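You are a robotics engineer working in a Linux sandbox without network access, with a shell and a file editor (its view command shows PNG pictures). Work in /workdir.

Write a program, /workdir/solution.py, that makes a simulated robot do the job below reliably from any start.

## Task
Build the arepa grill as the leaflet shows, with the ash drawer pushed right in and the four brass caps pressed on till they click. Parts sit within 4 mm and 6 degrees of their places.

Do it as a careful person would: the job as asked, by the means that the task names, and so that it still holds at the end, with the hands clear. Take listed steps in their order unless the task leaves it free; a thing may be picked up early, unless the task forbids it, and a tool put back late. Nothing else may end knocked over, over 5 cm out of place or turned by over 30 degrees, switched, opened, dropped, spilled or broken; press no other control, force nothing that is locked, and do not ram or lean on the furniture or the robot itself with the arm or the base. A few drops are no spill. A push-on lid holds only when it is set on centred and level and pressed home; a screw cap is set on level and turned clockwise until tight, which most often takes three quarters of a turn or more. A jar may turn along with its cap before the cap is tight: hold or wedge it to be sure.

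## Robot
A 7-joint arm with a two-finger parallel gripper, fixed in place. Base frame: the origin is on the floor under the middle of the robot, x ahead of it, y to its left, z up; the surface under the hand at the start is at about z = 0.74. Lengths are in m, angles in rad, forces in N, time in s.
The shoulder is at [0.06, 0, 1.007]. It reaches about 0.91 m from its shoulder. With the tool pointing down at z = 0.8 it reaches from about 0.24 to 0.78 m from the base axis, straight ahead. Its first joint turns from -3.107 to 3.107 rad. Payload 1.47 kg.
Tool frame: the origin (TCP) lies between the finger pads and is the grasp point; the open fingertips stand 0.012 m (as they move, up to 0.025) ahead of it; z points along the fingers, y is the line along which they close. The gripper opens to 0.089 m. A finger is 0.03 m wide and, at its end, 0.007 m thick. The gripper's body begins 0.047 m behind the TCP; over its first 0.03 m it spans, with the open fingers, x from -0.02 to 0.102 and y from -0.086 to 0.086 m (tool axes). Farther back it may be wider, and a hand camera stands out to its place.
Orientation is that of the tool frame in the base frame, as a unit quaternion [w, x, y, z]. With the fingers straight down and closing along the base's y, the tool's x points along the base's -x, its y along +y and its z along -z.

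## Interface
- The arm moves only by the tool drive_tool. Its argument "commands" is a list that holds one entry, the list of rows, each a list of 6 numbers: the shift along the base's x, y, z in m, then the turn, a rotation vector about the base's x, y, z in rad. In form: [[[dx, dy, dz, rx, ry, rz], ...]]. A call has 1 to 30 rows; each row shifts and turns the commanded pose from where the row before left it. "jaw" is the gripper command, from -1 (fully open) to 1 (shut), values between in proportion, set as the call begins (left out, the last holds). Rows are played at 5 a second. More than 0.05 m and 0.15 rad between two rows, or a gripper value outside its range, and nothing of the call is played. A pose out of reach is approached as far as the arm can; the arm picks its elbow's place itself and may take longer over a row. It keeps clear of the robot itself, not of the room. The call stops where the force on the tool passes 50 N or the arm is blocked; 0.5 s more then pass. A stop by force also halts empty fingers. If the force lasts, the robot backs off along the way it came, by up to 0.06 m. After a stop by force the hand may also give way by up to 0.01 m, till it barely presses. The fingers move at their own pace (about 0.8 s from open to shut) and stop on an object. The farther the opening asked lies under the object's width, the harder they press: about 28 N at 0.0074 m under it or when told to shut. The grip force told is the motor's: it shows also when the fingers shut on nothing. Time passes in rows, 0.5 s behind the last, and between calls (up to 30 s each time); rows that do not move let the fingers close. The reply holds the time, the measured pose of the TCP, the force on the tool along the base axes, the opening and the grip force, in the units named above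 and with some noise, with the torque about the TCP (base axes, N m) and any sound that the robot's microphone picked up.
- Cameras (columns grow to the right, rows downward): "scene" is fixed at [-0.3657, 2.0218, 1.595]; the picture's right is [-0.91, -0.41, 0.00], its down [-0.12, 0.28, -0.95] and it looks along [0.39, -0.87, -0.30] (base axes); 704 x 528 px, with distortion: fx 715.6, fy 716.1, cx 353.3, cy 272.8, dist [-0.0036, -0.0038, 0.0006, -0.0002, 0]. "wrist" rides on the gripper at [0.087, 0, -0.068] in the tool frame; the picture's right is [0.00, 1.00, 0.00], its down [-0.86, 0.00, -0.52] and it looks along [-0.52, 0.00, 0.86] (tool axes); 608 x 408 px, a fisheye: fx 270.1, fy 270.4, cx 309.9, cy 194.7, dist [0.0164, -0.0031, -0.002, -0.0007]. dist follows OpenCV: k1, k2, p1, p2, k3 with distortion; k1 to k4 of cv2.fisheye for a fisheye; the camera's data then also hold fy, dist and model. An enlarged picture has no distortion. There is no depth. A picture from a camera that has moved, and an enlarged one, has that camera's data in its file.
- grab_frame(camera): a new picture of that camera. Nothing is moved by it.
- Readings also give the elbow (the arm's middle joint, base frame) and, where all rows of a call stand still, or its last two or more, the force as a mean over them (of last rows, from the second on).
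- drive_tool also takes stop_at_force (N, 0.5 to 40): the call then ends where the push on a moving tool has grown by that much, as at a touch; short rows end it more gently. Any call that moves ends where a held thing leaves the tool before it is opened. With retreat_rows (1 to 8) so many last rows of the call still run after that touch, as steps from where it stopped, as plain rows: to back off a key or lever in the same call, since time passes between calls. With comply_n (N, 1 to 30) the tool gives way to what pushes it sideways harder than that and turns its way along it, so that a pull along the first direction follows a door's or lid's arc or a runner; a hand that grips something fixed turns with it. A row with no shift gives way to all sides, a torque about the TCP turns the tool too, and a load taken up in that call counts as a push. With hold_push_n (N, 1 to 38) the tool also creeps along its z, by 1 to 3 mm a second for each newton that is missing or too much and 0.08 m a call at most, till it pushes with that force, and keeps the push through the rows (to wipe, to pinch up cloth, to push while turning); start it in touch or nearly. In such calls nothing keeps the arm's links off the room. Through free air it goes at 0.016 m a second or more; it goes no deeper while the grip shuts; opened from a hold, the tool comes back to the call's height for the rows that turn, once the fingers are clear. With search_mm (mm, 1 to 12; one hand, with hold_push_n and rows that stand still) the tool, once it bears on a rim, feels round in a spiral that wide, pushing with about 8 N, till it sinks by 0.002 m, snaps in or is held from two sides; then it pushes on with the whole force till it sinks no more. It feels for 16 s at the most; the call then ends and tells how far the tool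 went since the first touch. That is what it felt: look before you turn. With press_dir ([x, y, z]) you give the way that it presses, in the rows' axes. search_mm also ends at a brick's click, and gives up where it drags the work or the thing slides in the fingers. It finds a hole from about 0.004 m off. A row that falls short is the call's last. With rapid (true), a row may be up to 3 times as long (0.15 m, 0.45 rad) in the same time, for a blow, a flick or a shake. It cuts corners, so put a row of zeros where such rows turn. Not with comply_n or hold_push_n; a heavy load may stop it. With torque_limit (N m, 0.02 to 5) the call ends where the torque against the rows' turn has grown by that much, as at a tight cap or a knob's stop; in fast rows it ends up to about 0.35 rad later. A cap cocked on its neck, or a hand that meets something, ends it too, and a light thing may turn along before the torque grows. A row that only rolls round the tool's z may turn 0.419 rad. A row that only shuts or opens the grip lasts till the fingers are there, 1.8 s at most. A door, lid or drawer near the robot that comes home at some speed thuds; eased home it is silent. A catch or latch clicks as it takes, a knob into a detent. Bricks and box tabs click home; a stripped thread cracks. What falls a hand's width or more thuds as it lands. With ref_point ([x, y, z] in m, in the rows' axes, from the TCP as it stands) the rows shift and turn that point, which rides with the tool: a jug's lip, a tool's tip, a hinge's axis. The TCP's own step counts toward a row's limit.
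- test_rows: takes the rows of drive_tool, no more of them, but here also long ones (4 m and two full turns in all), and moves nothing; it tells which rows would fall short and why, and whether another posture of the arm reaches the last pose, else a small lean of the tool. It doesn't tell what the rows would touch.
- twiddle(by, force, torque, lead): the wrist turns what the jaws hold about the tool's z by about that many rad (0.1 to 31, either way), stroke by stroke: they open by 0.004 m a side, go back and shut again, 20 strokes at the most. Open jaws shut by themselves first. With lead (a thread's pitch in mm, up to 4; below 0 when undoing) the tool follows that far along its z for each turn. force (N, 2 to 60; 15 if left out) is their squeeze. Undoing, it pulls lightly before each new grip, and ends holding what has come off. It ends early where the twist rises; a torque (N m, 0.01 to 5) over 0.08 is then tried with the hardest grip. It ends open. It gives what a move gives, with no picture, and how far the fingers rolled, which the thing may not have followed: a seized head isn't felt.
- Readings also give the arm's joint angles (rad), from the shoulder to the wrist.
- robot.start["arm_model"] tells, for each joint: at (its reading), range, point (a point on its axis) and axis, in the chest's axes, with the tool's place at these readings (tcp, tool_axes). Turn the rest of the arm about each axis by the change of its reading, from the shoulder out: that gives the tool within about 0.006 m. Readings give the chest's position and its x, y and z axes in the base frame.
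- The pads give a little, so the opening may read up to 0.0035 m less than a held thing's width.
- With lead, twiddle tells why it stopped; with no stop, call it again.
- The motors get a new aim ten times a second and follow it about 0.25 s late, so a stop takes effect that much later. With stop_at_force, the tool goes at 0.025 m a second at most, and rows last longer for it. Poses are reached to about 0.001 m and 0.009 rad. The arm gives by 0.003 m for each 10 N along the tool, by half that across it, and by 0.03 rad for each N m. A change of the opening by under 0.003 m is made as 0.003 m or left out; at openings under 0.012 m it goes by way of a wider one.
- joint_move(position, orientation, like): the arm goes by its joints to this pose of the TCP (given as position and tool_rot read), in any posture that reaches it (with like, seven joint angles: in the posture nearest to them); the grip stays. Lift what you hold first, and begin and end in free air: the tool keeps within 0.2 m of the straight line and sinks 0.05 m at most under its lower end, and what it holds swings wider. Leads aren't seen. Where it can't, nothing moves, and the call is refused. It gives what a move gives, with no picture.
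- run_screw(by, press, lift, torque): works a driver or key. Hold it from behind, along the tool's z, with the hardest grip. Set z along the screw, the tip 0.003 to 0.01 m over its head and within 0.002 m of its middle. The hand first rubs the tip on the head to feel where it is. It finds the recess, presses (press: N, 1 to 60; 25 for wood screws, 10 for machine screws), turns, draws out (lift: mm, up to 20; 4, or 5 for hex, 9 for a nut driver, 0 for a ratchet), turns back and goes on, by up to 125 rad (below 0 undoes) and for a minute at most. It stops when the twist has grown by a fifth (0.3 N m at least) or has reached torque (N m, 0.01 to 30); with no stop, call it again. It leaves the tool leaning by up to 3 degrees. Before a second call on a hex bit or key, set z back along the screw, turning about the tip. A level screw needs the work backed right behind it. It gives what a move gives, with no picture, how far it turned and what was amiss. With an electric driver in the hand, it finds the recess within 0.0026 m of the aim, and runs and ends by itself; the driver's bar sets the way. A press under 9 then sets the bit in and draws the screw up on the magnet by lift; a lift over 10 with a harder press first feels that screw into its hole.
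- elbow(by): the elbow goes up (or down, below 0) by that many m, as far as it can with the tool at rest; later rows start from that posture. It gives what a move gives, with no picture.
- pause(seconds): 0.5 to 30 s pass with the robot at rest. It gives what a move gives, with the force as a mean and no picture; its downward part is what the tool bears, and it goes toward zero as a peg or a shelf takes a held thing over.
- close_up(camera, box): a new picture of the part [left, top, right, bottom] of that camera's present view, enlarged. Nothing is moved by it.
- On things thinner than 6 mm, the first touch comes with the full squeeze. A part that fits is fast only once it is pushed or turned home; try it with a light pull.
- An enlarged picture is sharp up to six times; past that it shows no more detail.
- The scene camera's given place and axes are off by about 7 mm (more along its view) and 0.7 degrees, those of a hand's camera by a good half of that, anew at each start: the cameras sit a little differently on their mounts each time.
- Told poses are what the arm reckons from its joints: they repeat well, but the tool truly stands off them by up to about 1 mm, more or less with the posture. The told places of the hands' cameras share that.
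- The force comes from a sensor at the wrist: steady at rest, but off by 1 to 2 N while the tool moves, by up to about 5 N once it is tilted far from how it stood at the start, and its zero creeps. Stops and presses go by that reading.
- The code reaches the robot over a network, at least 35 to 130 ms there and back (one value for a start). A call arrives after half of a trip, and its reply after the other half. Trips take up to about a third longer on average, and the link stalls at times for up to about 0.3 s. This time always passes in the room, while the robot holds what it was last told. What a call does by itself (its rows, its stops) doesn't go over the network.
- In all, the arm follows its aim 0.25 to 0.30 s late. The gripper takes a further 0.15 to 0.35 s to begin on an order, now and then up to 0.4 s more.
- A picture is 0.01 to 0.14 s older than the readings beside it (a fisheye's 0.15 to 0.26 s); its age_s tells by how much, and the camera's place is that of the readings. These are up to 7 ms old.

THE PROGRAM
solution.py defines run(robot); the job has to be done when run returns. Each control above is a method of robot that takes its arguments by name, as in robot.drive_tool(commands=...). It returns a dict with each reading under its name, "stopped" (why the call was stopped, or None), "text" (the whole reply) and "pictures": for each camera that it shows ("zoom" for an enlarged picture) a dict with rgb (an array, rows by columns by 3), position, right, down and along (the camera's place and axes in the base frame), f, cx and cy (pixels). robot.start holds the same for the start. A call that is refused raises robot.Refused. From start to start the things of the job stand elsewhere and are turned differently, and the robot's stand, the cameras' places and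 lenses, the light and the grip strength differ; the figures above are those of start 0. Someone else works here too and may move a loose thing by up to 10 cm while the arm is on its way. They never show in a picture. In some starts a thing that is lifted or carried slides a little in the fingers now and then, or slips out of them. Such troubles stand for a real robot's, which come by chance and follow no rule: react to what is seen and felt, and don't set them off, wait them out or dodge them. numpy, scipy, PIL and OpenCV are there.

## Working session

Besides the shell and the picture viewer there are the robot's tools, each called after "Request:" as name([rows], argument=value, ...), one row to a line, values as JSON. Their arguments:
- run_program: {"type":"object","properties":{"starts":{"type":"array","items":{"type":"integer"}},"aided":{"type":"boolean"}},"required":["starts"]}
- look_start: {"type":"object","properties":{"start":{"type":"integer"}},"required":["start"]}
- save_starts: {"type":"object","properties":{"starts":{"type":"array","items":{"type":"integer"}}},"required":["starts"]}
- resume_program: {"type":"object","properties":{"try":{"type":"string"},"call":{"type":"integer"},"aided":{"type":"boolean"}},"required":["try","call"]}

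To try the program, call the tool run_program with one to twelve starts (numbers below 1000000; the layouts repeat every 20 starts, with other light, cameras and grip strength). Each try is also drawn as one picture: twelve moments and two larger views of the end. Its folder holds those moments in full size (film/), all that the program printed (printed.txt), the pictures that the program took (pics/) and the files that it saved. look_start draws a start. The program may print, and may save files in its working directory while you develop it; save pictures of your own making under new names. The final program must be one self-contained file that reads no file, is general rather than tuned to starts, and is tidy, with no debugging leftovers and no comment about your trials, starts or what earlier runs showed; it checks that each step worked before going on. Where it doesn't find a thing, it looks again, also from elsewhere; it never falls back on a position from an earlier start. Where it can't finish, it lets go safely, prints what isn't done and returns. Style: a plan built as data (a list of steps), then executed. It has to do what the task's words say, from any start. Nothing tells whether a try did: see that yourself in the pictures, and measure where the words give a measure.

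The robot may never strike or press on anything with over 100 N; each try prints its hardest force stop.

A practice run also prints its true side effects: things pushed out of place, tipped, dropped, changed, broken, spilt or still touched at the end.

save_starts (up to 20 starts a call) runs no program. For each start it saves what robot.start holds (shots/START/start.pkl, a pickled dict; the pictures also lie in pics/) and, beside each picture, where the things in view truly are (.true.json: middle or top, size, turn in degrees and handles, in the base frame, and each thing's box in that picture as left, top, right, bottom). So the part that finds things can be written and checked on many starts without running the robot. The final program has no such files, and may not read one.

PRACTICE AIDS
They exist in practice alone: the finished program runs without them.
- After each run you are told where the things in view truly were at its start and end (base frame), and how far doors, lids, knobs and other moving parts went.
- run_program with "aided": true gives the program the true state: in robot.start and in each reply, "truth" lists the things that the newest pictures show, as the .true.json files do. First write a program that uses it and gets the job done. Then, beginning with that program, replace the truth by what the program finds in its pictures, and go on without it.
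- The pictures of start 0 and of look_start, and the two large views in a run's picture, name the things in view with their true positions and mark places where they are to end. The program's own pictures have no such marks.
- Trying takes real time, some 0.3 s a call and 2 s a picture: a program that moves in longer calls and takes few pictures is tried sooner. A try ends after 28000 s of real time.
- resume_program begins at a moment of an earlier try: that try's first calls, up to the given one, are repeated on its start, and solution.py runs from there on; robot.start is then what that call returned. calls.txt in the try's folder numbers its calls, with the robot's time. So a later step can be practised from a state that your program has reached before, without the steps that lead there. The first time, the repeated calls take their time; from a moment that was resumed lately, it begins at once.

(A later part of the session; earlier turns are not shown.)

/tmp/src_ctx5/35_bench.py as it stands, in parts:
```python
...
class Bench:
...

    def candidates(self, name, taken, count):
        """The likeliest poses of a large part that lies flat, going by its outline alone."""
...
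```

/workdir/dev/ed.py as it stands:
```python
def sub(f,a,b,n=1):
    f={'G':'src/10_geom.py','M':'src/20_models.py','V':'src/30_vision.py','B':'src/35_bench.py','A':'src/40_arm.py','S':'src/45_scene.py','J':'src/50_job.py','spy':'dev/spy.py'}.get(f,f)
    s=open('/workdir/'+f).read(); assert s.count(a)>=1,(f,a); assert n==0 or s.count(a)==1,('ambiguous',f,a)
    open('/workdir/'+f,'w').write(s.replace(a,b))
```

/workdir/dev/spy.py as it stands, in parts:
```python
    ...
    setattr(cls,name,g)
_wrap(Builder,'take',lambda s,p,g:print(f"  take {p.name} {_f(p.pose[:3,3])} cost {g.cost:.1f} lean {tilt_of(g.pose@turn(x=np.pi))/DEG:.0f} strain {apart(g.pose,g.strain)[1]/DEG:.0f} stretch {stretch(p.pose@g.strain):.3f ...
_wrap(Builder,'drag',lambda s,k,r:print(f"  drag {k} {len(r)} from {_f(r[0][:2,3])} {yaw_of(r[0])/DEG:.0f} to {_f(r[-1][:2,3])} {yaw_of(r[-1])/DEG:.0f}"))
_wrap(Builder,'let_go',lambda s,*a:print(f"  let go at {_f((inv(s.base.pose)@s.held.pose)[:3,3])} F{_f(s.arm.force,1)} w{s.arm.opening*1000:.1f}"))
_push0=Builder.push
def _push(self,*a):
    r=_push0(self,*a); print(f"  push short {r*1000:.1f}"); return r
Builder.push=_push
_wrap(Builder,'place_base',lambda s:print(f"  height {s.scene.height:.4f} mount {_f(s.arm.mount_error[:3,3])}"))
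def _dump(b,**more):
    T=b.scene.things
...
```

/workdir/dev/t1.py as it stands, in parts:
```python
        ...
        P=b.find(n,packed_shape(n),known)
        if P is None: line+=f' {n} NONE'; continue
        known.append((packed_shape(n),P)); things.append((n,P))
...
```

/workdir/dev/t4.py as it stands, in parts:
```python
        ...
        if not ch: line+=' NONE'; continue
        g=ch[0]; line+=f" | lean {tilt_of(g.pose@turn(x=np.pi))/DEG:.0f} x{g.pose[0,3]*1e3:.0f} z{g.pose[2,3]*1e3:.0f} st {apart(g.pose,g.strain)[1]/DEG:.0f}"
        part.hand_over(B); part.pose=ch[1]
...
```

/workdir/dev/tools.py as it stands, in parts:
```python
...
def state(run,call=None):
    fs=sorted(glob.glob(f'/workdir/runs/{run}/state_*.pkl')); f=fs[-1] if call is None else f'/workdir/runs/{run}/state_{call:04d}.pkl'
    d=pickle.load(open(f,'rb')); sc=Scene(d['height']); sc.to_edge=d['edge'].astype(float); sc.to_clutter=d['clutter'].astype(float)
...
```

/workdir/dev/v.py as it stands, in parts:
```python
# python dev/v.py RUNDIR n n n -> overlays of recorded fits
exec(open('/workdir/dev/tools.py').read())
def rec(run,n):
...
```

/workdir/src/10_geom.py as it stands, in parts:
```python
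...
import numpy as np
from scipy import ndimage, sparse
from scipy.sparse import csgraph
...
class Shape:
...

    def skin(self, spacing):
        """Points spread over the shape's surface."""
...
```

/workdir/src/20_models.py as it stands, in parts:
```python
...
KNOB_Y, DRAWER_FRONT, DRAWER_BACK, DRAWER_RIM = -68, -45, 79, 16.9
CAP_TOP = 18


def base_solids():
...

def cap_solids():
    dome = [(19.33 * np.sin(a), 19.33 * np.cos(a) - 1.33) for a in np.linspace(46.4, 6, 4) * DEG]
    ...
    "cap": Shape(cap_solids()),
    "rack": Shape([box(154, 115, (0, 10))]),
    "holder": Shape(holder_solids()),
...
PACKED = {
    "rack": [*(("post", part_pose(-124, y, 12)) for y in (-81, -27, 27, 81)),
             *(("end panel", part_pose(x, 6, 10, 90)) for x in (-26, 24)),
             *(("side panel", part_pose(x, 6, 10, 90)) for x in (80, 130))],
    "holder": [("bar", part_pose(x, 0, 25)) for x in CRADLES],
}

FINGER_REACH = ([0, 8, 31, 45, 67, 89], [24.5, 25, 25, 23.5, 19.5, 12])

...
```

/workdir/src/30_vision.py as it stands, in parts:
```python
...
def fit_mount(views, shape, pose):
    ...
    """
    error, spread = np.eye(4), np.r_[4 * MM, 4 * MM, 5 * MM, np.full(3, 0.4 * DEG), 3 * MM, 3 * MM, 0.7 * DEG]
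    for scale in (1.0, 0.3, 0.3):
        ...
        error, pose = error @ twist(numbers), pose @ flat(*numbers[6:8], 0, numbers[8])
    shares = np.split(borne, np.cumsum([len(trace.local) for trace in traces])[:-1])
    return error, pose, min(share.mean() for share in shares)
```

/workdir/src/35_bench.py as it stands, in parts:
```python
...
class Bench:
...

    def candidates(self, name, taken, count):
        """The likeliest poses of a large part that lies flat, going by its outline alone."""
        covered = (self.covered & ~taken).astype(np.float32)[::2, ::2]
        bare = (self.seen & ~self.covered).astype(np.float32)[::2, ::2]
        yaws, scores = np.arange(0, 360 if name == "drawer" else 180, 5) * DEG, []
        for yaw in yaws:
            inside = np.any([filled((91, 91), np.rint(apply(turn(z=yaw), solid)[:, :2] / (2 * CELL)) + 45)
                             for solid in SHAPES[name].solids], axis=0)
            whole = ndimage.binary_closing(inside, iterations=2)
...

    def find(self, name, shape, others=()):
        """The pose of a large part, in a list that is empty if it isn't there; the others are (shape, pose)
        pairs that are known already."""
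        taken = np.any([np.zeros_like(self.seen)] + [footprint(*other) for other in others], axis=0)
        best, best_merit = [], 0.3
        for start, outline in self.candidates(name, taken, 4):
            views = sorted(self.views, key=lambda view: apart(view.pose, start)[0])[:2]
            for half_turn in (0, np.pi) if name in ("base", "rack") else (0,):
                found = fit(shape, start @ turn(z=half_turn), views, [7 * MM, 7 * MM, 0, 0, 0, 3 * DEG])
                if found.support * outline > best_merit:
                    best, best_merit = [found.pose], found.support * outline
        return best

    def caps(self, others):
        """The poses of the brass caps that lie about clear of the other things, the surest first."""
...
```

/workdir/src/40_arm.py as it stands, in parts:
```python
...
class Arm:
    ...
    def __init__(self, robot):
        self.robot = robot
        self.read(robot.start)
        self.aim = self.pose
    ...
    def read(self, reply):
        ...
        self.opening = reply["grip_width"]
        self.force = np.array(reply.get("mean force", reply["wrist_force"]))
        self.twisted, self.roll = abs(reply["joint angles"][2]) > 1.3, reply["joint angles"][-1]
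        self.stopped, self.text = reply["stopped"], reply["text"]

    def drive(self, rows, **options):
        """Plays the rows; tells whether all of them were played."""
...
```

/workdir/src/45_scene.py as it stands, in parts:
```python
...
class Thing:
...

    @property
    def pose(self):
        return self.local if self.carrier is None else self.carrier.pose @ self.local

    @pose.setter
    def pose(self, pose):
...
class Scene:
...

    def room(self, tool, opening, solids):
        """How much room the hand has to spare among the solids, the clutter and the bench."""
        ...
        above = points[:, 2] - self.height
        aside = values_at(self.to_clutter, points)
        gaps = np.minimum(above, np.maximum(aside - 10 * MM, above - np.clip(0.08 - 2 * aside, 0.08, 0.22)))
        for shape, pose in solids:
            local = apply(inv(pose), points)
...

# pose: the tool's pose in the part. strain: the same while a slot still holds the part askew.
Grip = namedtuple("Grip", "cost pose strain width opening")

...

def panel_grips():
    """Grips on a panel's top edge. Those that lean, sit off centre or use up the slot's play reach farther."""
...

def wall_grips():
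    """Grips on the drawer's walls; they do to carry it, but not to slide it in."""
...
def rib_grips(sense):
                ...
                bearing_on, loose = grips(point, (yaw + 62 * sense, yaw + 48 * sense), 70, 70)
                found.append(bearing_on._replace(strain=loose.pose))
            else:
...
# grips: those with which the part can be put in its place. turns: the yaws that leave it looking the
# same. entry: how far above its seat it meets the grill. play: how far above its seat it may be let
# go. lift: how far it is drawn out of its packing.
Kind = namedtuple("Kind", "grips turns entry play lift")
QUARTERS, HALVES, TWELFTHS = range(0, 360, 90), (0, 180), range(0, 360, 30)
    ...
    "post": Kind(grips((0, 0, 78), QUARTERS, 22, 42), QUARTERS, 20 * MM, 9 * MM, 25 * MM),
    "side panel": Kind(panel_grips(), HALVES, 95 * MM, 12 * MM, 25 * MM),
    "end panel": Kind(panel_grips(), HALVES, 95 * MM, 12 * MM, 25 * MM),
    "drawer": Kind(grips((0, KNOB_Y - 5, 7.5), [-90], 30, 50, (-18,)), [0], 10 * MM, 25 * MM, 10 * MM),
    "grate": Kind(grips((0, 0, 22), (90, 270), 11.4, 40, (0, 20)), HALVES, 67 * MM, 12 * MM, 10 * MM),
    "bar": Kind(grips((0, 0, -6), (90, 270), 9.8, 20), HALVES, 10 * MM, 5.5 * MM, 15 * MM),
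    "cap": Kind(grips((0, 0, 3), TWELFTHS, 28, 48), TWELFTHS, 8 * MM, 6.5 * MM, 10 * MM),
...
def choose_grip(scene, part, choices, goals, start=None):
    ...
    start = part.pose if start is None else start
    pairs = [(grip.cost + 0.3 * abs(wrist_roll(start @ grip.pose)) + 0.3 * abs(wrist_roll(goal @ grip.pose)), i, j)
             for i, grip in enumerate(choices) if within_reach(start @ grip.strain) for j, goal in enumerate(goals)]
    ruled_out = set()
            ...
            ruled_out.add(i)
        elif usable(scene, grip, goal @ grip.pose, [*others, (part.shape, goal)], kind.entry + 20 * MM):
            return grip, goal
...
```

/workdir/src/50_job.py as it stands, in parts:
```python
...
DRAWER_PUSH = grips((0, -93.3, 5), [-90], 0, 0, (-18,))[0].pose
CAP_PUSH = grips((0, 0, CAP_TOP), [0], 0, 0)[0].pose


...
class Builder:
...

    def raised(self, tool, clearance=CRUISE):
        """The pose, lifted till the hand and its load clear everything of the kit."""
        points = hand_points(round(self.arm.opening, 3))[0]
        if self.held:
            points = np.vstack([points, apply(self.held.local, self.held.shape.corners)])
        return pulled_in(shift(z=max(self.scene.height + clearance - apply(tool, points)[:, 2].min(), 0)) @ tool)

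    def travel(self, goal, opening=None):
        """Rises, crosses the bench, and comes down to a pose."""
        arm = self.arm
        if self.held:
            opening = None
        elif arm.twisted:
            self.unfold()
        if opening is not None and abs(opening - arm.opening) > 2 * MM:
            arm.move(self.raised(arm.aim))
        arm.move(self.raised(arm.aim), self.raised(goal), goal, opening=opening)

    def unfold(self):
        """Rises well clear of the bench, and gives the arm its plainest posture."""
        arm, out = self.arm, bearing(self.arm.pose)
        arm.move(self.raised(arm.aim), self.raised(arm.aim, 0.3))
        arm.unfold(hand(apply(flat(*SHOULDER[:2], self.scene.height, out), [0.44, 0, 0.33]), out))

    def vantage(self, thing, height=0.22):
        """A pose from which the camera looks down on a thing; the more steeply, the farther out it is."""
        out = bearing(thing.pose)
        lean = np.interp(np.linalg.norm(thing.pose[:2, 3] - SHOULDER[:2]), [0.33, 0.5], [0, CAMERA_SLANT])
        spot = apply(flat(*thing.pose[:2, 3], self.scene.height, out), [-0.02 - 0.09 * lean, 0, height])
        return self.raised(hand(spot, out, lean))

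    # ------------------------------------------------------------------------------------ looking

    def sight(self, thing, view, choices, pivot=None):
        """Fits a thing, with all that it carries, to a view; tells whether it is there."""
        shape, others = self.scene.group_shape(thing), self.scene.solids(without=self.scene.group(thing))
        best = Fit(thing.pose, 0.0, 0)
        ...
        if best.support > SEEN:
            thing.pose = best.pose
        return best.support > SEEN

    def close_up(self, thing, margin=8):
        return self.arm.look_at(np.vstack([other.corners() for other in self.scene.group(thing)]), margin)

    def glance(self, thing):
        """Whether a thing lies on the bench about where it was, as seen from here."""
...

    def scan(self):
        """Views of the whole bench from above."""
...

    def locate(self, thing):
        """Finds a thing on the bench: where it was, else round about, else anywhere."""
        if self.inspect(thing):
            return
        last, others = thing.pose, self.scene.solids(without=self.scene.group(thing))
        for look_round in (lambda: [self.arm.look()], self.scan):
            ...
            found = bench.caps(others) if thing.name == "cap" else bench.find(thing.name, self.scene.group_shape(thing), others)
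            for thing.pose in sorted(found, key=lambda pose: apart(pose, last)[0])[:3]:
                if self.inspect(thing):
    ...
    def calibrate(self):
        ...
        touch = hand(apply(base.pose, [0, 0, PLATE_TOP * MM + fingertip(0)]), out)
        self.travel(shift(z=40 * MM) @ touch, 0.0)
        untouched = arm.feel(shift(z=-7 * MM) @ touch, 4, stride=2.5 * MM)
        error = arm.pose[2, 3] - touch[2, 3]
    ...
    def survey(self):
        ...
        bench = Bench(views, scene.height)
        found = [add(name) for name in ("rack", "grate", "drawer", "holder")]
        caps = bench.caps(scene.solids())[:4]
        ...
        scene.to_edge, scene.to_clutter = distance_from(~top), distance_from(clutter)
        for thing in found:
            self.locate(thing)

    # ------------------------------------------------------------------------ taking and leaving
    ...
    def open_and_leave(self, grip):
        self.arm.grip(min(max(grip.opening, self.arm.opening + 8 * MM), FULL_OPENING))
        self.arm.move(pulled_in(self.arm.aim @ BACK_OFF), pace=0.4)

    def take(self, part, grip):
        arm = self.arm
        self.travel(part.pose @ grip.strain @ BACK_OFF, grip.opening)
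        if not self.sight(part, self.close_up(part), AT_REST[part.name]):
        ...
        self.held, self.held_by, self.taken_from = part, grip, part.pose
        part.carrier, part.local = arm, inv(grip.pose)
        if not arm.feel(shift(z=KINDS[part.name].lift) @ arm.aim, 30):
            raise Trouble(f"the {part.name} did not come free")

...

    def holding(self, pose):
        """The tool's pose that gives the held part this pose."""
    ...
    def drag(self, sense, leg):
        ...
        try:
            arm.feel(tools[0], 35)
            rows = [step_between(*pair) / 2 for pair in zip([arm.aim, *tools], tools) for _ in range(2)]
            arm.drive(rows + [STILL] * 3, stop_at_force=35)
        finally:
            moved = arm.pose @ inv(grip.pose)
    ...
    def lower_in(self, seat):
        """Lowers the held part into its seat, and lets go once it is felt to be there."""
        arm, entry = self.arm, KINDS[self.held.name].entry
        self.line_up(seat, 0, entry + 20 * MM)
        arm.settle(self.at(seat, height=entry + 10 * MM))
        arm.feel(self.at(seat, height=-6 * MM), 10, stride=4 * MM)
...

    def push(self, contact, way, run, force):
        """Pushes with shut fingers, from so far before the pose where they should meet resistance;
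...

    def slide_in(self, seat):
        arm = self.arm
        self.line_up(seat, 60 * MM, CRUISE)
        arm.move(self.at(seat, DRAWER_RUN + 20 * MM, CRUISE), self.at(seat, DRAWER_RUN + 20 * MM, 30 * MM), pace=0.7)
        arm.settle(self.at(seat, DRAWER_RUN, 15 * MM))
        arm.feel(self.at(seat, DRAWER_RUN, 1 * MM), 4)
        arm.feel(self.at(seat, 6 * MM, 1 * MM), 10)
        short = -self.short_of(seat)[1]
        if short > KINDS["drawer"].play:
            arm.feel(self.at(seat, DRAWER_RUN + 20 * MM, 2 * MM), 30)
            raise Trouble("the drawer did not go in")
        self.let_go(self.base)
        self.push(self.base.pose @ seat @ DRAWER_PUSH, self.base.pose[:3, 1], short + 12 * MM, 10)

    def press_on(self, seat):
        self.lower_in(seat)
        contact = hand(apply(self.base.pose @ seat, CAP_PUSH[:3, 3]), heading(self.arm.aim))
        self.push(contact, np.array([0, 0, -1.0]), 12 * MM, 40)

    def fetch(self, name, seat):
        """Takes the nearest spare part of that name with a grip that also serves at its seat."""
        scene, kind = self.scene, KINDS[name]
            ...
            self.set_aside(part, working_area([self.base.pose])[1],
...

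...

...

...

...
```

```bash
cd /workdir; cp -r src /tmp/src_ctx6; cat > /tmp/e.py <<'E'
exec(open('/workdir/dev/ed.py').read())
def cut(f,a,b,new):
    p='/workdir/'+{'G':'src/10_geom.py','M':'src/20_models.py','V':'src/30_vision.py','B':'src/35_bench.py','A':'src/40_arm.py','S':'src/45_scene.py','J':'src/50_job.py','spy':'dev/spy.py'}[f]
    s=open(p).read(); i=s.index(a); j=s.index(b,i+1) if b else len(s); open(p,'w').write(s[:i]+new+s[j:])
sub('G',"from scipy import ndimage, sparse","from scipy import ndimage, optimize, sparse")
sub('G',"    def skin(self, spacing):","    @lru_cache(maxsize=64)\n    def skin(self, spacing):")
# rack
sub('M',"def cap_solids():","""def rack_fittings():
    sockets = [apply(flat(RACK_SOCKETS, y, 0, k * 90 * DEG), box(14, (8.3, 14), (10, 32.5))) for y in POST_ROW for k in range(4)]
    slots = [block + (x, 5.5, 0) for x, middle in zip(RACK_SLOTS, (45.5, 45.5, 70.5, 70.5))
             for block in mirrored([box((2, 8.5), (middle - 11, middle + 11), (10, 27))], "xy")]
    return sockets + slots


def cap_solids():""")
sub('M',"CAP_TOP = 18\n","CAP_TOP = 18\nRACK_SOCKETS, POST_ROW, RACK_SLOTS = -124, (-81, -27, 27, 81), (-27.5, 26, 79.5, 129.5)\n")
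sub('M','Shape([box(154, 115, (0, 10))])','Shape([box(154, 115, (0, 10))], rack_fittings())')
cut('M','    "rack": [*(("post"','    "holder": [("bar"','''    "rack": [*(("post", part_pose(RACK_SOCKETS, y, 12)) for y in POST_ROW),
             *((name, part_pose(x, 6, 10, 90)) for name, x in zip(["end panel"] * 2 + ["side panel"] * 2, RACK_SLOTS))],
''')
cut('V','    error, spread = np.eye(4), np.r_[4 * MM','    shares = np.split','''    spread = np.r_[4 * MM, 4 * MM, 5 * MM, np.full(3, 0.4 * DEG), 8 * MM, 8 * MM, 1.5 * DEG]
    loose = np.r_[12 * MM, 12 * MM, 5 * MM, 0.4 * DEG, 0.4 * DEG, 2 * DEG]
    marks = [view.project(apply(fit(shape, pose, [view], loose).pose, shape.corners)) for view in views]
    error = np.eye(4)

    def corrected(numbers):
        return error @ twist(numbers), pose @ flat(*numbers[6:8], 0, numbers[8])

    def placings(numbers):
        mount, place = corrected(numbers)
        return [inv(view.told @ mount) @ place for view in views]

    def misses(scaled):
        pixels = [view.lens(apply(placing, shape.corners)) for view, placing in zip(views, placings(scaled * spread))]
        return np.r_[0.3 * scaled, np.ravel(pixels) - np.ravel(marks)]

    error, pose = corrected(optimize.least_squares(misses, np.zeros(9), loss="soft_l1").x * spread)
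    for _ in range(2):
        for view in views:
            view.pose = view.told @ error
        traces = [Trace(view, shape, pose, ()) for view in views]
        numbers, borne = align(traces, placings, 0.2 * spread)
        error, pose = corrected(numbers)
''')
cut('B','    def candidates(self','        covered = (self','''    def candidates(self, shape, taken, count):
        """The likeliest poses of a large part that lies flat, going by its outline alone."""
''')
sub('B','np.arange(0, 360 if name == "drawer" else 180, 5)','np.arange(0, 180, 5)')
sub('B','''np.rint(apply(turn(z=yaw), solid)[:, :2] / (2 * CELL)) + 45)
                             for solid in SHAPES[name].solids]''','''np.rint(apply(turn(z=yaw), solid - shape.middle)[:, :2] / (2 * CELL)) + 45)
                             for solid in shape.solids]''')
cut('B','    def find(self','    def caps(','''    def find(self, name, shape, others=()):
        """The likely poses of a large part, the surest first; the others are (shape, pose) pairs that are
        known already."""
        taken = np.any([np.zeros_like(self.seen)] + [footprint(*other) for other in others], axis=0)
        turns = {"grate": [0], "holder": [0, 90], "drawer": [0, 90, 180, 270]}.get(name, [0, 180])
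        found = []
        for (middle, outline), angle in itertools.product(self.candidates(shape, taken, 3), turns):
            views = sorted(self.views, key=lambda view: apart(view.pose, middle)[0])[:2]
            start = middle @ turn(z=angle * DEG) @ shift(*-shape.middle[:2])
            pose, support, _ = fit(shape, start, views, [7 * MM, 7 * MM, 0, 0, 0, 3 * DEG])
            found.append((support * outline, pose))
        return [pose for merit, pose in sorted(found, key=lambda pair: -pair[0]) if merit > 0.22]

''')
# arm
sub('A',"        self.robot = robot\n","        self.robot, self.sounds = robot, \"\"\n")
sub('A',"""        self.stopped, self.text = reply["stopped"], reply["text"]
""","""        self.stopped, self.text = reply["stopped"], reply["text"]
        self.sounds += reply.get("heard", "")
""")
sub('A',"""        self.force = np.array(reply.get("mean force", reply["wrist_force"]))
""","""        self.force, self.torque = np.array(reply.get("mean force", reply["wrist_force"])), reply["wrist_torque"]
""")
# scene
sub('S',"""    def room(self, tool""","""    def clutter_heights(self):
        return np.clip(0.08 - 2 * self.to_clutter, 0.08, 0.22)

    def skyline(self, without):
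        \"\"\"How high above the bench things stand in and round each cell.\"\"\"
        heights = np.where(self.to_clutter < 0, self.clutter_heights(), 0).astype(np.float32)
        for shape, pose in self.solids(without):
            for solid in (apply(pose, solid) for solid in shape.solids):
                under = filled(heights.shape, cell_of(solid))
                heights[under] = np.maximum(heights[under], solid[:, 2].max() - self.height)
        return cv2.dilate(heights, disc(20 * MM))

    def room(self, tool""")
sub('S',"""        aside = values_at(self.to_clutter, points)
        gaps = np.minimum(above, np.maximum(aside - 10 * MM, above - np.clip(0.08 - 2 * aside, 0.08, 0.22)))
""","""        aside, over = values_at(self.to_clutter, points) - 10 * MM, above - values_at(self.clutter_heights(), points)
        gaps = np.minimum(above, np.maximum(aside, over))
""")
sub('S',"# pose: the tool's pose in the part. strain: the same while a slot still holds the part askew.","# pose: the tool's pose in the part. entry: the same as the fingers go in and out.")
sub('S','"cost pose strain width opening"','"cost pose entry width opening"')
cut('S','def panel_grips():','def wall_grips():','''def face_grips():
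    """Grips on the faces of a panel. Those that lean along the panel reach a little farther."""
    return [grip for yaw, (lean, depth) in itertools.product((0, 180), ((0, 32), (25, 24), (45, 15)))
            for grip in grips((25 * np.sin(lean * DEG) * np.cos(yaw * DEG), 0, PANEL_TOP - depth), [yaw], 3, 26, [lean])]


def tooth_grips():
    """Grips on the middle tooth of a side panel. They can lean across the panel, and so reach farthest."""
    return [grip for lean in (15, 25, 35)
            for grip in grips((0, 0, NOTCH_FLOOR + 1 + 1.5 * np.tan(lean * DEG)), (90, 270), 19, 23, [lean], 1.5)]


''')
sub('S','"side panel": Kind(panel_grips()','"side panel": Kind(face_grips() + tooth_grips()')
sub('S','"end panel": Kind(panel_grips()','"end panel": Kind(face_grips()')
sub('S','grips((0, 0, -6), (90, 270), 9.8, 20)','grips((0, 0, -4.5), (90, 270), 9.8, 18)')
sub('S','_replace(strain=loose.pose)','_replace(entry=loose.pose)')
sub('S','start @ grip.strain','start @ grip.pose',0)
sub('S',"kind.entry + 20","kind.mouth + 20")
sub('S',"same. entry: how far","same. mouth: how far"); sub('S','"grips turns entry play lift"','"grips turns mouth play lift"')
# job
cut('J','    def raised(self','    def unfold(self','''    def raised(self, tool, clearance=CRUISE):
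        """The pose, lifted till the hand is so far above the bench."""
        lowest = apply(tool, hand_points(round(self.arm.opening, 3))[0])[:, 2].min()
        return pulled_in(shift(z=max(self.scene.height + clearance - lowest, 0)) @ tool)

    def crossing(self, goal):
        """Poses that lead from above the tool to above a goal. The empty hand goes over the whole kit; a
        part is carried no higher than the things on its way demand."""
        arm, scene, held = self.arm, self.scene, self.held
        rows = arm.rows_through([goal], 0.6 if held else 0.9)
        poses = np.array([pulled_in(pose) for pose in itertools.accumulate(rows, stepped, initial=arm.aim)])
        points, floor = hand_points(round(arm.opening, 3))[0], scene.skyline(without=[held]) + 20 * MM
        if held:
            points = np.vstack([points, apply(held.local, held.shape.skin(8 * MM))])
        else:
            floor = np.maximum(floor, CRUISE)
        lacking = np.array([(scene.height + values_at(floor, way) - way[:, 2]).max() for way in (apply(p, points) for p in poses)])
        lacking[[0, -1]] = np.maximum(lacking[[0, -1]], 0)
        least = poses[:, 2, 3] + lacking
        arch = np.minimum(np.maximum.accumulate(least), np.maximum.accumulate(least[::-1])[::-1])
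        count = np.arange(len(arch))
        poses[:, 2, 3] = (arch - 25 * MM * np.maximum(np.abs(count - count[:, None]) - 1, 0)).max(axis=1)
        return [pulled_in(pose) for pose in poses]

    def travel(self, goal, opening=None):
        """Rises, crosses the bench, and comes down to a pose."""
        arm = self.arm
        if self.held:
            opening = None
        elif arm.twisted:
            self.unfold()
        if opening is not None and abs(opening - arm.opening) > 2 * MM:
            arm.move(self.raised(arm.aim))
        arm.move(*self.crossing(goal), goal, pace=0.9 if self.held else 1.0, opening=opening)

''')
sub('J',"stride=2.5 * MM)","stride=1.5 * MM)")
sub('J',"self.travel(shift(z=40 * MM) @ touch, 0.0)","self.travel(shift(z=15 * MM) @ touch, 0.0)")
sub('J',"self.arm.opening + 8 * MM","self.arm.opening + 4 * MM")
sub('J',"part.pose @ grip.strain","part.pose @ grip.pose",0)
sub('J',"grip.strain","grip.entry",0)
sub('J',"""            for thing.pose in sorted(found, key=lambda pose: apart(pose, last)[0])[:3]:""","""            for thing.pose in sorted(found[:4], key=lambda pose: apart(pose, last)[0] > 0.15)[:3]:""")
sub('J',"""        part.carrier, part.local = arm, inv(grip.pose)
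        if not arm.feel(shift(z=KINDS[part.name].lift) @ arm.aim, 30):
""","""        part.carrier, part.local, arm.sounds = arm, inv(grip.pose), ""
        if not arm.feel(shift(z=KINDS[part.name].lift) @ arm.aim, 30) and not self.lost_hold:
            arm.feel(self.holding(self.taken_from), 10)
            self.let_go(carrier)
""")
sub('J',"""    def take(self, part, grip):
        arm = self.arm
""","""    def take(self, part, grip):
        arm, carrier = self.arm, part.carrier
""")
sub('J',"""    def holding(self, pose):""","""    @property
    def lost_hold(self):
        return self.held is not None and self.arm.opening < 0.4 * self.held_by.width

    def holding(self, pose):""")
sub('J',"if self.held and self.arm.opening < 0.4 * self.held_by.width:","if self.lost_hold:")
cut('J','        try:\n            arm.feel(tools[0], 35)','        finally:','''        try:
            pressed = [shift(z=-2 * MM * abs(sense)) @ tool for tool in tools]
            arm.feel(pressed[0], 35)
            for first in range(1, len(pressed), 5):
                some = pressed[first:first + 5]
                rows = [step_between(*pair) / 2 for pair in zip([arm.aim, *some], some) for _ in range(2)]
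                if not arm.drive(rows, stop_at_force=35) or sense and abs(arm.torque[2]) < 0.15:
                    break
            else:
                arm.drive([STILL] * 3)
''')
sub('J',"arm, entry = self.arm, KINDS[self.held.name].entry","arm, mouth = self.arm, KINDS[self.held.name].mouth")
sub('J',"entry + 20 * MM","mouth + 20 * MM",0); sub('J',"entry + 10 * MM","mouth + 10 * MM")
cut('J','    def push(self','    def fetch(self','''    def slide_in(self, seat):
        """Sets the drawer down before the grill, and runs it in between the rails."""
        arm = self.arm
        self.line_up(seat, 60 * MM, CRUISE)
        arm.move(self.at(seat, DRAWER_RUN + 20 * MM, CRUISE), self.at(seat, DRAWER_RUN + 20 * MM, 30 * MM), pace=0.7)
        arm.settle(self.at(seat, DRAWER_RUN, 15 * MM))
        arm.feel(self.at(seat, DRAWER_RUN, 1 * MM), 4)
        arm.feel(self.at(seat, 6 * MM, 1 * MM), 10)
        if -self.short_of(seat)[1] > KINDS["drawer"].play:
            arm.feel(self.at(seat, DRAWER_RUN + 20 * MM, 2 * MM), 30)
            raise Trouble("the drawer did not go in")
        self.let_go(self.base)

    def push(self, contact, way, run, force, done):
        """Pushes with shut fingers, from so far before the pose where they should meet resistance, deeper and
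        deeper till done holds for how far before it they are; tells whether it came to that."""
        arm, start = self.arm, shift(*-run * way) @ contact
        arm.move(start @ BACK_OFF, opening=0.0, pace=0.5)
        arm.move(start, pace=0.4)
        for depth in 10 * MM, 20 * MM, 32 * MM:
            arm.feel(shift(*depth * way) @ contact, force, stride=2 * MM)
            home = done((contact[:3, 3] - arm.pose[:3, 3]) @ way)
            if home:
                break
        arm.move(start, start @ BACK_OFF, pace=0.4)
        return home

    def push_drawer(self):
        drawer, way = self.fitted[-1], self.base.pose[:3, 1]
        if not self.push(self.base.pose @ self.seat @ DRAWER_PUSH, way, 30 * MM, 10, lambda short: short < 2 * MM):
            raise Trouble("the drawer did not go right in")
        drawer.local = self.seat
        self.check_place(drawer, 4 * MM)

    def press_cap(self):
        contact = hand(apply(self.base.pose @ self.seat, [0, 0, CAP_TOP * MM + fingertip(0)]), heading(self.arm.aim))
        if not self.push(contact, np.array([0, 0, -1.0]), 12 * MM, 40, lambda short: "snap" in self.arm.sounds):
            raise Trouble("the cap did not click")

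''')
sub('J',"CAP_PUSH = grips((0, 0, CAP_TOP), [0], 0, 0)[0].pose\n","")
cut('J','    def mount(self','    def withdraw(','''    def check_place(self, part, allowance):
        """Checks by sight that a part sits in its seat."""
        if self.arm.opening < self.held_by.width:
            self.arm.grip(self.held_by.opening)
        seen = self.sight(part, self.close_up(part), AT_REST[part.name])
        distance, angle = apart(part.local, self.seat)
        if not seen or distance > allowance or angle > 5 * DEG:
            raise Trouble(f"the {part.name} is not seen in its place")

    def mount(self, name, seat, way):
        """Fits a part in the given way."""
        if not self.held:
            self.fetch(name, seat)
        part = self.held
        way(self, self.seat)
        if name != "drawer":
            part.local = self.seat
            self.check_place(part, 4 * MM)
            part.local = self.seat
        self.fitted.append(part)

''')
cut('J','def mounting(','PLAN = [','''def mounting(name, places, way, *finish):
    """The steps that fit a part in each of the places, and finish each with the (title, action) pairs."""
    return [step for number, place in enumerate(places, 1)
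            for step in (Step(f"{name} {number} of {len(places)}", Builder.mount, (name, part_pose(*place), way)),
                         *(Step(f"{title} {name} {number}", action) for title, action in finish))]


''')
sub('J',"Builder.slide_in),","Builder.slide_in, (\"pushing in\", Builder.push_drawer)),")
sub('J',"Builder.press_on),","Builder.lower_in, (\"pressing on\", Builder.press_cap)),")
sub('spy',""" strain {apart(g.pose,g.strain)[1]/DEG:.0f} stretch {stretch(p.pose@g.strain):.3f} roll {wrist_roll(p.pose@g.strain)/DEG:.0f}""",""" w {g.width*1e3:.0f} stretch {stretch(p.pose@g.pose):.3f} roll {wrist_roll(p.pose@g.pose)/DEG:.0f}""")
cut('spy','_push0=Builder.push',"_wrap(Builder,'place_base'","""_push0=Builder.push
def _push(self,c,w,r,f,done):
    def d(s): print(f"  push short {s*1000:.1f} F{_f(self.arm.force,1)} {self.arm.sounds}"); return done(s)
    return _push0(self,c,w,r,f,d)
Builder.push=_push
""")
sub('dev/t4.py',"st {apart(g.pose,g.strain)[1]/DEG:.0f}","w {g.width*1e3:.0f}")
E
python /tmp/e.py && cat >> dev/ed.py <<'E'
def cut(f,a,b,new):
    p='/workdir/'+{'G':'src/10_geom.py','M':'src/20_models.py','V':'src/30_vision.py','B':'src/35_bench.py','F':'src/37_search.py','A':'src/40_arm.py','S':'src/45_scene.py','J':'src/50_job.py','spy':'dev/spy.py'}.get(f,f)
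    s=open(p).read(); i=s.index(a); j=s.index(b,i+1) if b else len(s); open(p,'w').write(s[:i]+new+s[j:])
E
sed -i "s#'A':'src/40_arm.py','S':'src/45_scene.py','J':'src/50_job.py','spy':'dev/spy.py'}.get(f,f)#'F':'src/37_search.py','A':'src/40_arm.py','S':'src/45_scene.py','J':'src/50_job.py','spy':'dev/spy.py'}.get(f,f)#" dev/ed.py; ./mk.sh; python dev/t4.py | cut -d'|' -f1-5 | grep -v "^[0-9]*  | lean 0 x0 z87 w 3 | lean 0 x0 z87 w 3 | lean 0 x0 z87 w 3 | lean 0 x0 z87 w 3"
cat > dev/t5.py <<'E'
# offline survey on recorded runs: python dev/t5.py PREFIX
exec(open('/workdir/dev/tools.py').read())
import re,time
def truth(s):
    T={}
    for c in ('scene','wrist'):
        for t in json.load(open(f'/workdir/shots/{s%20}/pics/000_{c}.true.json'))['things']: T.setdefault(t['name'].split()[-1],[]).append(t)
    return T
for R in sorted(glob.glob(f'/workdir/runs/{sys.argv[1]}*/pics')):
    W=[load(f) for f in sorted(glob.glob(R+'/0*_wrist.png'))[1:6]]; Z=[load(f) for f in sorted(glob.glob(R+'/0*_zoom.png'))[:4]]
    if len(Z)<4: continue
    T=truth(int(re.search(r'start(\d+)',R)[1])); t0=time.time()
    b=Bench(W,.74); p=b.find('base',SHAPES['base'])[0]; e,q,s=fit_mount(Z,SHAPES['base'],p)
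    def err(n,P,per=360):
        t=T[n][0]; return '%s(%.0f %.0f %.0f)'%(n,*(apply(P,SHAPES[n].middle)[:2]-t['centre'][:2])*1e3,wrap(yaw_of(P)/DEG-t['yaw'],per))
    line=f"{R[14:-5]} first {err('base',p)} cal {err('base',q)} s{s:.2f}"
    for v in W: v.pose=v.told@e
    b=Bench(W,.74); S=[(SHAPES['base'],q)]
    for n in ('rack','grate','drawer','holder'):
        sh=loaded_shape(n,PACKED.get(n,())); F=b.find(n,sh,S)
        if not F: line+=f' {n} NONE'; continue
        S.append((sh,F[0])); line+=' '+(err(n,F[0],180 if n=='grate' else 360) if n in T else '%s(%.0f %.0f %.0f)'%(n,*F[0][:2,3]*1e3,wrap(yaw_of(F[0])/DEG,360)))+f'x{len(F)}'
    print(line,len(b.caps(S)),'%.0fs'%(time.time()-t0),flush=True)
E
python dev/t5.py 01[2-4]
```

```text
0  | lean 0 x0 z87 w 3 | lean 25 x0 z92 w 3 | lean 0 x0 z87 w 3 | lean 0 x0 z87 w 3 
1  | lean 0 x0 z87 w 3 | lean 25 x0 z92 w 3 | lean 0 x0 z87 w 3 | lean 0 x0 z87 w 3 
9  | lean 25 x0 z92 w 3 | lean 15 x0 z110 w 19 | lean 0 x0 z87 w 3 | lean 0 x0 z87 w 3 
10  | lean 0 x0 z87 w 3 | lean 25 x0 z92 w 3 | lean 0 x0 z87 w 3 | lean 0 x0 z87 w 3 
11  | lean 0 x0 z87 w 3 | lean 25 x0 z92 w 3 | lean 0 x0 z87 w 3 | lean 0 x0 z87 w 3 
13  | lean 25 x0 z92 w 3 | lean 25 x0 z108 w 19 | lean 0 x0 z87 w 3 | lean 0 x0 z87 w 3 
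15  | lean 45 x0 z96 w 3 | lean 35 x0 z107 w 19 | lean 0 x0 z87 w 3 | lean 25 x0 z92 w 3 
18  | lean 25 x0 z92 w 3 | lean 25 x0 z108 w 19 | lean 0 x0 z87 w 3 | lean 0 x0 z87 w 3 
19  | lean 0 x0 z87 w 3 | lean 25 x0 z92 w 3 | lean 0 x0 z87 w 3 | lean 0 x0 z87 w 3 
012_start13 first base(-2 4 0) cal base(-1 0 0) s0.82 rack(660 261 0)x2 grate(0 1 0)x2 drawer(1 1 0)x10 holder(569 -417 0)x5 4 10s
012_start2 first base(-4 1 -0) cal base(0 1 0) s0.78 rack(511 211 0)x2 grate(11 2 -0)x3 drawer(17 -29 180)x5 holder(419 -466 -0)x5 4 9s
012_start4 first base(-5 2 1) cal base(-2 0 1) s0.44 rack(508 259 0)x4 grate(-2 1 0)x3 drawer(2 -2 -1)x7 holder(396 -418 0)x3 4 11s
012_start8 first base(-1 -5 -0) cal base(1 -1 -0) s0.75 rack(511 159 0)x3 grate(2 -1 0)x3 drawer(33 18 179)x4 holder(411 -516 90)x3 5 11s
013_start24 first base(9 -2 0) cal base(0 0 0) s0.78 rack(510 260 0)x4 grate(2 2 0)x3 drawer(29 -18 180)x11 holder(411 -421 90)x4 4 11s
013_start28 first base(6 -6 -0) cal base(1 -0 -0) s0.73 rack(511 160 -0)x2 grate(-0 0 0)x2 drawer(2 -0 -1)x10 holder(412 -515 90)x6 4 10s
014_start20 first base(14 4 0) cal base(2 0 -0) s0.73 rack(561 311 1)x3 grate(17 1 0)x3 drawer(5 3 0)x9 holder(470 -368 0)x4 4 10s
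014_start21 first base(-3 6 -1) cal base(-1 0 -0) s0.75 rack(609 210 0)x3 grate(0 1 -0)x3 drawer(-1 -0 -0)x8 holder(518 -467 180)x5 4 10s
014_start23 first base(7 4 1) cal base(-0 1 0) s0.77 rack(559 261 0)x3 grate(0 3 -0)x3 drawer(0 1 0)x9 holder(462 -412 90)x3 4 11s
014_start25 first base(6 0 -0) cal base(-1 0 -1) s0.71 rack(510 211 0)x4 grate(-0 2 -0)x3 drawer(2 2 -0)x9 holder(411 -469 90)x4 4 8s
014_start26 first base(-1 4 -0) cal base(0 -0 -0) s0.82 rack(510 310 0)x4 grate(2 0 1)x3 drawer(2 0 -1)x12 holder(411 -370 90)x5 4 9s
014_start27 first base(2 0 -0) cal base(0 0 -0) s0.74 rack(560 161 -0)x4 grate(20 2 -0)x3 drawer(35 1 -179)x8 holder(468 -515 -0)x4 5 9s
014_start29 first base(1 3 0) cal base(-0 1 0) s0.70 rack(609 311 -0)x4 grate(0 2 -0)x3 drawer(1 3 1)x10 holder(518 -366 -0)x4 4 10s
014_start30 first base(-3 -2 -0) cal base(0 -0 -0) s0.72 rack(560 360 0)x2 grate(1 1 0)x2 drawer(1 -0 1)x12 holder(469 -317 0)x4 4 10s
014_start31 first base(-0 1 0) cal base(0 -0 1) s0.71 rack(560 309 0)x2 grate(2 -0 0)x3 drawer(3 2 0)x12 holder(463 -367 90)x3 4 10s
014_start33 first base(5 -2 1) cal base(0 -0 0) s0.74 rack(660 260 0)x3 grate(0 0 -0)x3 drawer(1 0 -0)x8 holder(569 -418 -0)x3 4 10s
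014_start35 first base(5 6 -0) cal base(-0 1 -0) s0.77 rack(659 361 0)x3 grate(1 2 0)x3 drawer(3 0 1)x9 holder(570 -317 0)x5 4 10s
014_start38 first base(-1 7 -0) cal base(-0 1 0) s0.78 rack(662 260 1)x3 grate(1 1 1)x3 drawer(37 -3 -180)x8 holder(566 -424 90)x2 5 9s
```

```bash
cd /workdir; cat > /tmp/e.py <<'E'
exec(open('/workdir/dev/ed.py').read())
sub('B','def candidates(self, shape, taken, count):','def candidates(self, name, taken, count):')
sub('B','np.arange(0, 180, 5)','np.arange(0, 360 if name == "drawer" else 180, 5)')
sub('B','''solid - shape.middle)[:, :2] / (2 * CELL)) + 45)
                             for solid in shape.solids]''','''solid)[:, :2] / (2 * CELL)) + 45)
                             for solid in SHAPES[name].solids]''')
cut('B','        turns = {"grate"','            pose, support, _','''        found = []
        for (start, outline), angle in itertools.product(self.candidates(name, taken, 4), LOOKALIKES.get(name, [0])):
            views = sorted(self.views, key=lambda view: apart(view.pose, start)[0])[:2]
''')
sub('B',"fit(shape, start, views, [7","fit(shape, start @ turn(z=angle * DEG), views, [7")
sub('M',"FINGER_REACH = (",'''# The turns, in degrees, after which a thing has about the same outline.
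LOOKALIKES = {"base": [0, 180], "rack": [0, 180], "holder": [0, 90]}

FINGER_REACH = (''')
sub('J','tells whether it is there."""','tells how surely it is there, if at all."""')
sub('J',"""            thing.pose = best.pose
        return best.support > SEEN
""","""            thing.pose = best.pose
            return best.support
        return 0.0
""")
cut('J','    def glance(self','    def scan(self','''    def glance(self, thing, turns=(0,)):
        """Whether a thing lies on the bench about where it was, after one of the turns, as seen from here."""
        view, last, found = self.close_up(thing, 14), thing.pose, []
        for angle in turns:
            thing.pose = flat(*last[:2, 3], self.scene.height, yaw_of(last) + angle * DEG)
            found.append((self.sight(thing, view, FROM_ABOVE), thing.pose))
        support, thing.pose = max(found, key=lambda pair: pair[0])
        return support > 0

    def inspect(self, thing, turns=(0,)):
        """The same, as seen from right above it."""
        self.travel(self.vantage(thing, 0.26 if thing is self.base and self.fitted else 0.22), FULL_OPENING)
        return self.glance(thing, turns)

''')
sub('J','''    def locate(self, thing):''','''    def locate(self, thing, turns=(0,)):''')
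sub('J','''        if self.inspect(thing):
            return
        last''','''        if self.inspect(thing, turns):
            return
        last''')
sub('J','''                if self.inspect(thing):
                    return''','''                if self.inspect(thing, LOOKALIKES.get(thing.name, [0])):
                    return''')
sub('J','''        for thing in found:
            self.locate(thing)
''','''        for thing in *found, self.base:
            self.locate(thing, LOOKALIKES.get(thing.name, [0]))
''')
sub('J','add(name) for name in ("rack", "grate", "drawer", "holder")','add(name) for name in ("rack", "grate", "drawer", "holder")')
E
python /tmp/e.py; ./mk.sh; python dev/t5.py 014_start2 | cut -c1-150; cat > /tmp/a.py <<'E'
exec(open('/workdir/dev/tools.py').read())
import time
# dry check of crossing()
class FakeArm(Arm):
    def __init__(s,pose,op): s.pose=s.aim=pose; s.opening=op; s.roll=wrist_roll(pose); s.twisted=False
for run,call,name,seat in (('014_start30',None,'post',PLAN[3]),):
    fs=sorted(glob.glob(f'runs/{run}/state_*.pkl'))
    for f in fs:
        d=pickle.load(open(f,'rb')); old=['','','']+['post']*4+['side panel']*2+['end panel']*2+['','drawer','grate']+['bar']*6+['cap']*4+['']
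        k=d['step']; name=old[k]
        if not name or k in (5,6,15,16,17,18,21,22): continue
        st=[s for s in PLAN if s.arguments][[i for i,n in enumerate(old) if n].index(k)]
        b=Builder.__new__(Builder); b.scene=sc=state(run,int(f[-8:-4])); b.base=sc.named('base')[0]
        part=min((p for p in sc.named(name) if p.carrier is not b.base),key=lambda p:np.linalg.norm(p.pose[:2,3]-SHOULDER[:2]))
        K=KINDS[name]; ch=choose_grip(sc,part,K.grips,[b.base.pose@st.arguments[1]@turn(z=a*DEG) for a in K.turns])
        if not ch: print(name,'none'); continue
        g,goal=ch; b.arm=FakeArm(shift(z=K.lift)@part.pose@g.pose,g.width); b.held=part; part.carrier=b.arm; part.local=inv(g.pose)
        t0=time.time(); P=b.crossing(shift(z=K.mouth+.02)@goal@g.pose)
        print(name,'%.2fs'%(time.time()-t0),[int(1000*(apply(p@part.local,part.shape.corners)[:,2].min()-.74)) for p in P],len(b.arm.rows_through(P,.9)))
E
python /tmp/a.py
```

```text
014_start20 first base(14 4 0) cal base(2 0 -0) s0.73 rack(561 311 1)x3 grate(17 1 0)x3 drawer(5 3 0)x2 holder(470 -368 0)x5 4 10s
014_start21 first base(-3 6 -1) cal base(-1 0 -0) s0.75 rack(609 210 0)x3 grate(0 1 -0)x4 drawer(-1 -0 -0)x3 holder(518 -467 -0)x7 4 11s
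014_start23 first base(7 4 1) cal base(-0 1 0) s0.77 rack(559 261 0)x4 grate(0 3 -0)x4 drawer(0 1 0)x3 holder(462 -412 90)x5 4 9s
014_start25 first base(6 0 -0) cal base(-1 0 -1) s0.71 rack(510 211 0)x5 grate(-0 2 -0)x4 drawer(2 2 -0)x3 holder(411 -453 90)x6 4 9s
014_start26 first base(-1 4 -0) cal base(0 -0 -0) s0.82 rack(510 310 0)x4 grate(2 0 1)x4 drawer(2 0 -1)x4 holder(411 -370 90)x6 4 11s
014_start27 first base(2 0 -0) cal base(0 0 -0) s0.74 rack(560 161 -0)x4 grate(20 2 -0)x4 drawer(0 2 1)x4 holder(468 -515 -0)x6 4 10s
014_start29 first base(1 3 0) cal base(-0 1 0) s0.70 rack(609 311 -0)x4 grate(0 2 -0)x4 drawer(1 3 1)x4 holder(518 -366 -0)x5 4 9s
post 0.20s [56, 56, 54, 54, 54, 54, 54, 54, 54, 54, 54] 11
post 0.05s [56, 56, 54, 54, 54, 54, 54, 54, 54, 54, 54, 54, 54, 54, 54, 54, 54] 17
side panel 0.19s [71, 96, 121, 146, 154, 154, 154, 155, 156, 156, 157, 157, 157, 157] 14
side panel 0.05s [47, 47, 48, 73, 98, 123, 124, 124, 124, 148, 156, 157, 157, 157, 157] 15
end panel 0.11s [47, 49, 74, 99, 124, 124, 124, 124, 124, 124, 124, 146, 149, 149, 157, 157, 157, 157, 157, 157, 157, 157, 157, 157, 157] 25
end panel 0.05s [47, 47, 71, 96, 121, 146, 157, 157, 157, 157, 157, 157, 157, 157, 157, 157, 157, 157, 157, 157, 157, 157, 157, 157, 157] 25
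drawer none
grate 0.28s [107, 132, 157, 157, 157, 157, 157, 157, 157, 157, 157, 157] 15
bar 0.23s [48, 50, 50, 50, 50, 68, 93, 118, 143, 152, 152, 152, 153, 153, 153, 149, 149, 149, 149, 149] 20
bar 0.05s [43, 43, 43, 43, 43, 43, 43, 68, 93, 118, 143, 152, 153, 153, 153, 153] 16
cap 0.25s [104, 129, 154, 157, 157, 157, 157, 157, 157, 157, 157, 157, 157, 157, 157, 157] 19
cap 0.08s [80, 95, 120, 145, 154, 157, 157, 157, 157] 11
```

Request:
run_program(starts=[20,21,22,25,27,29,32,33,34,35,36,38], aided=true)

```text
start 20: the program ran to its end; ended at 629 s after 340 calls; force stops 0; side effects: ag drawer is still touched; picture: runs/015_start20/film.png
truly, at the start (base frame, m): grill base middle [0.522, 0.043, 0.757], turned -161.0 degrees; grooved corner post middle [0.435, 0.39, 0.813], turned -90.0 degrees; grooved corner post middle [0.435, 0.336, 0.813], turned -90.0 degrees; grooved corner post middle [0.435, 0.282, 0.813], turned -90.0 degrees; grooved corner post middle [0.435, 0.228, 0.813], turned -90.0 degrees; notched side panel middle [0.689, 0.315, 0.797], turned -90.0 degrees; ledged end panel middle [0.584, 0.315, 0.797], turned -90.0 degrees; notched side panel middle [0.639, 0.315, 0.797], turned -90.0 degrees; ledged end panel middle [0.531, 0.315, 0.797], turned -90.0 degrees; ash drawer middle [0.724, -0.5, 0.749], turned 17.0 degrees; charcoal grate middle [0.643, -0.213, 0.762], turned 1.0 degrees; grill bar middle [0.399, -0.368, 0.765], turned 0.0 degrees; grill bar middle [0.427, -0.368, 0.765], turned 0.0 degrees; grill bar middle [0.453, -0.368, 0.765], turned 0.0 degrees; grill bar middle [0.481, -0.368, 0.765], turned 0.0 degrees; grill bar middle [0.509, -0.368, 0.765], turned 0.0 degrees
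truly, at the end (base frame, m): grill base middle [0.583, 0.013, 0.757], turned -106.0 degrees; grooved corner post middle [0.487, -0.069, 0.815], turned 164.0 degrees; grooved corner post middle [0.544, 0.133, 0.815], turned -106.0 degrees; grooved corner post middle [0.622, -0.107, 0.815], turned -106.0 degrees; grooved corner post middle [0.679, 0.096, 0.815], turned -106.0 degrees; notched side panel middle [0.516, 0.033, 0.821], turned -106.0 degrees; ledged end panel middle [0.555, -0.089, 0.821], turned 164.0 degrees; notched side panel middle [0.651, -0.007, 0.821], turned -106.0 degrees; ledged end panel middle [0.612, 0.114, 0.821], turned 164.0 degrees; ash drawer middle [0.409, 0.062, 0.88], turned -105.0 degrees; charcoal grate middle [0.643, -0.213, 0.762], turned 1.0 degrees; grill bar middle [0.399, -0.368, 0.765], turned 0.0 degrees; grill bar middle [0.427, -0.368, 0.765], turned 0.0 degrees; grill bar middle [0.453, -0.368, 0.765], turned 0.0 degrees; grill bar middle [0.481, -0.368, 0.765], turned 0.0 degrees; grill bar middle [0.509, -0.368, 0.765], turned 0.0 degrees
                                                                                                                                                                                                                                                                                                                                                                                                                                                                                                                                                                                                                                                                                                                                                                                                                                                                                                                                                                                                                                                                                                                                                                                                                                                                                                                                           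                                                                                                                                                                                                                                                                                                                                                                                                                                                                                                                                                                                                                                                                                                                                                                                                                                                                                                                                                                                                                                                                                                                                                                                                                     END c340 t629 cpu51 real1250 rss272

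start 21: the program ran to its end; ended at 1017 s after 528 calls; force stops 0; side effects: none; picture: runs/015_start21/film.png
truly, at the start (base frame, m): grill base middle [0.617, -0.081, 0.757], turned 103.0 degrees; grooved corner post middle [0.485, 0.29, 0.813], turned -90.0 degrees; grooved corner post middle [0.485, 0.236, 0.813], turned -90.0 degrees; grooved corner post middle [0.485, 0.182, 0.813], turned -90.0 degrees; grooved corner post middle [0.485, 0.128, 0.813], turned -90.0 degrees; notched side panel middle [0.739, 0.215, 0.797], turned -90.0 degrees; ledged end panel middle [0.634, 0.215, 0.797], turned -90.0 degrees; notched side panel middle [0.689, 0.215, 0.797], turned -90.0 degrees; ledged end panel middle [0.581, 0.215, 0.797], turned -90.0 degrees; ash drawer middle [0.747, -0.527, 0.749], turned 50.0 degrees; charcoal grate middle [0.691, -0.304, 0.762], turned 0.0 degrees; grill bar middle [0.449, -0.468, 0.765], turned 0.0 degrees; grill bar middle [0.477, -0.468, 0.765], turned 0.0 degrees; grill bar middle [0.503, -0.468, 0.765], turned 0.0 degrees; grill bar middle [0.531, -0.468, 0.765], turned 0.0 degrees; grill bar middle [0.559, -0.468, 0.765], turned 0.0 degrees
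truly, at the end (base frame, m): grill base middle [0.592, -0.074, 0.757], turned -76.0 degrees; grooved corner post middle [0.549, -0.193, 0.816], turned -76.0 degrees; grooved corner post middle [0.498, 0.01, 0.816], turned -76.0 degrees; grooved corner post middle [0.686, -0.159, 0.816], turned -76.0 degrees; grooved corner post middle [0.635, 0.045, 0.816], turned -76.0 degrees; notched side panel middle [0.523, -0.091, 0.821], turned 104.0 degrees; ledged end panel middle [0.617, -0.176, 0.821], turned -166.0 degrees; notched side panel middle [0.661, -0.058, 0.821], turned 104.0 degrees; ledged end panel middle [0.567, 0.027, 0.821], turned -166.0 degrees; ash drawer middle [0.576, -0.078, 0.761], turned -76.0 degrees; charcoal grate middle [0.592, -0.074, 0.828], turned 104.0 degrees; grill bar middle [0.574, -0.001, 0.863], turned 104.0 degrees; grill bar middle [0.581, -0.031, 0.863], turned 104.0 degrees; grill bar middle [0.589, -0.059, 0.863], turned 104.0 degrees; grill bar middle [0.596, -0.088, 0.863], turned 104.0 degrees; grill bar middle [0.603, -0.118, 0.863], turned 104.0 degrees
                                                                                                                                                                                                                                                                                                                                                                                                                                                                                                                                                                                                                                                                                                                                                                                                                                                                                                                                                                                                                                                                                                                                                                                                                                                                                                                                 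                                                                                                                                                                                                                                                                                                                                                                                                                                                                                                                                                                                                                                                                                                                                                                                                                                                                                                                                                                                                                                                                                                                                                                                                                              END c528 t1017 cpu92 real2095 rss358

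start 22: the program ran to its end; ended at 1058 s after 539 calls; force stops 0; side effects: none; picture: runs/015_start22/film.png
truly, at the start (base frame, m): grill base middle [0.606, -0.088, 0.757], turned 91.0 degrees; grooved corner post middle [0.385, 0.29, 0.813], turned -90.0 degrees; grooved corner post middle [0.385, 0.236, 0.813], turned -90.0 degrees; grooved corner post middle [0.385, 0.182, 0.813], turned -90.0 degrees; grooved corner post middle [0.385, 0.128, 0.813], turned -90.0 degrees; notched side panel middle [0.639, 0.215, 0.797], turned -90.0 degrees; ledged end panel middle [0.534, 0.215, 0.797], turned -90.0 degrees; notched side panel middle [0.589, 0.215, 0.797], turned -90.0 degrees; ledged end panel middle [0.481, 0.215, 0.797], turned -90.0 degrees; ash drawer middle [0.67, -0.539, 0.749], turned -152.0 degrees; charcoal grate middle [0.584, -0.309, 0.762], turned 1.0 degrees; grill bar middle [0.349, -0.468, 0.765], turned 0.0 degrees; grill bar middle [0.377, -0.468, 0.765], turned 0.0 degrees; grill bar middle [0.403, -0.468, 0.765], turned 0.0 degrees; grill bar middle [0.431, -0.468, 0.765], turned 0.0 degrees; grill bar middle [0.459, -0.468, 0.765], turned 0.0 degrees
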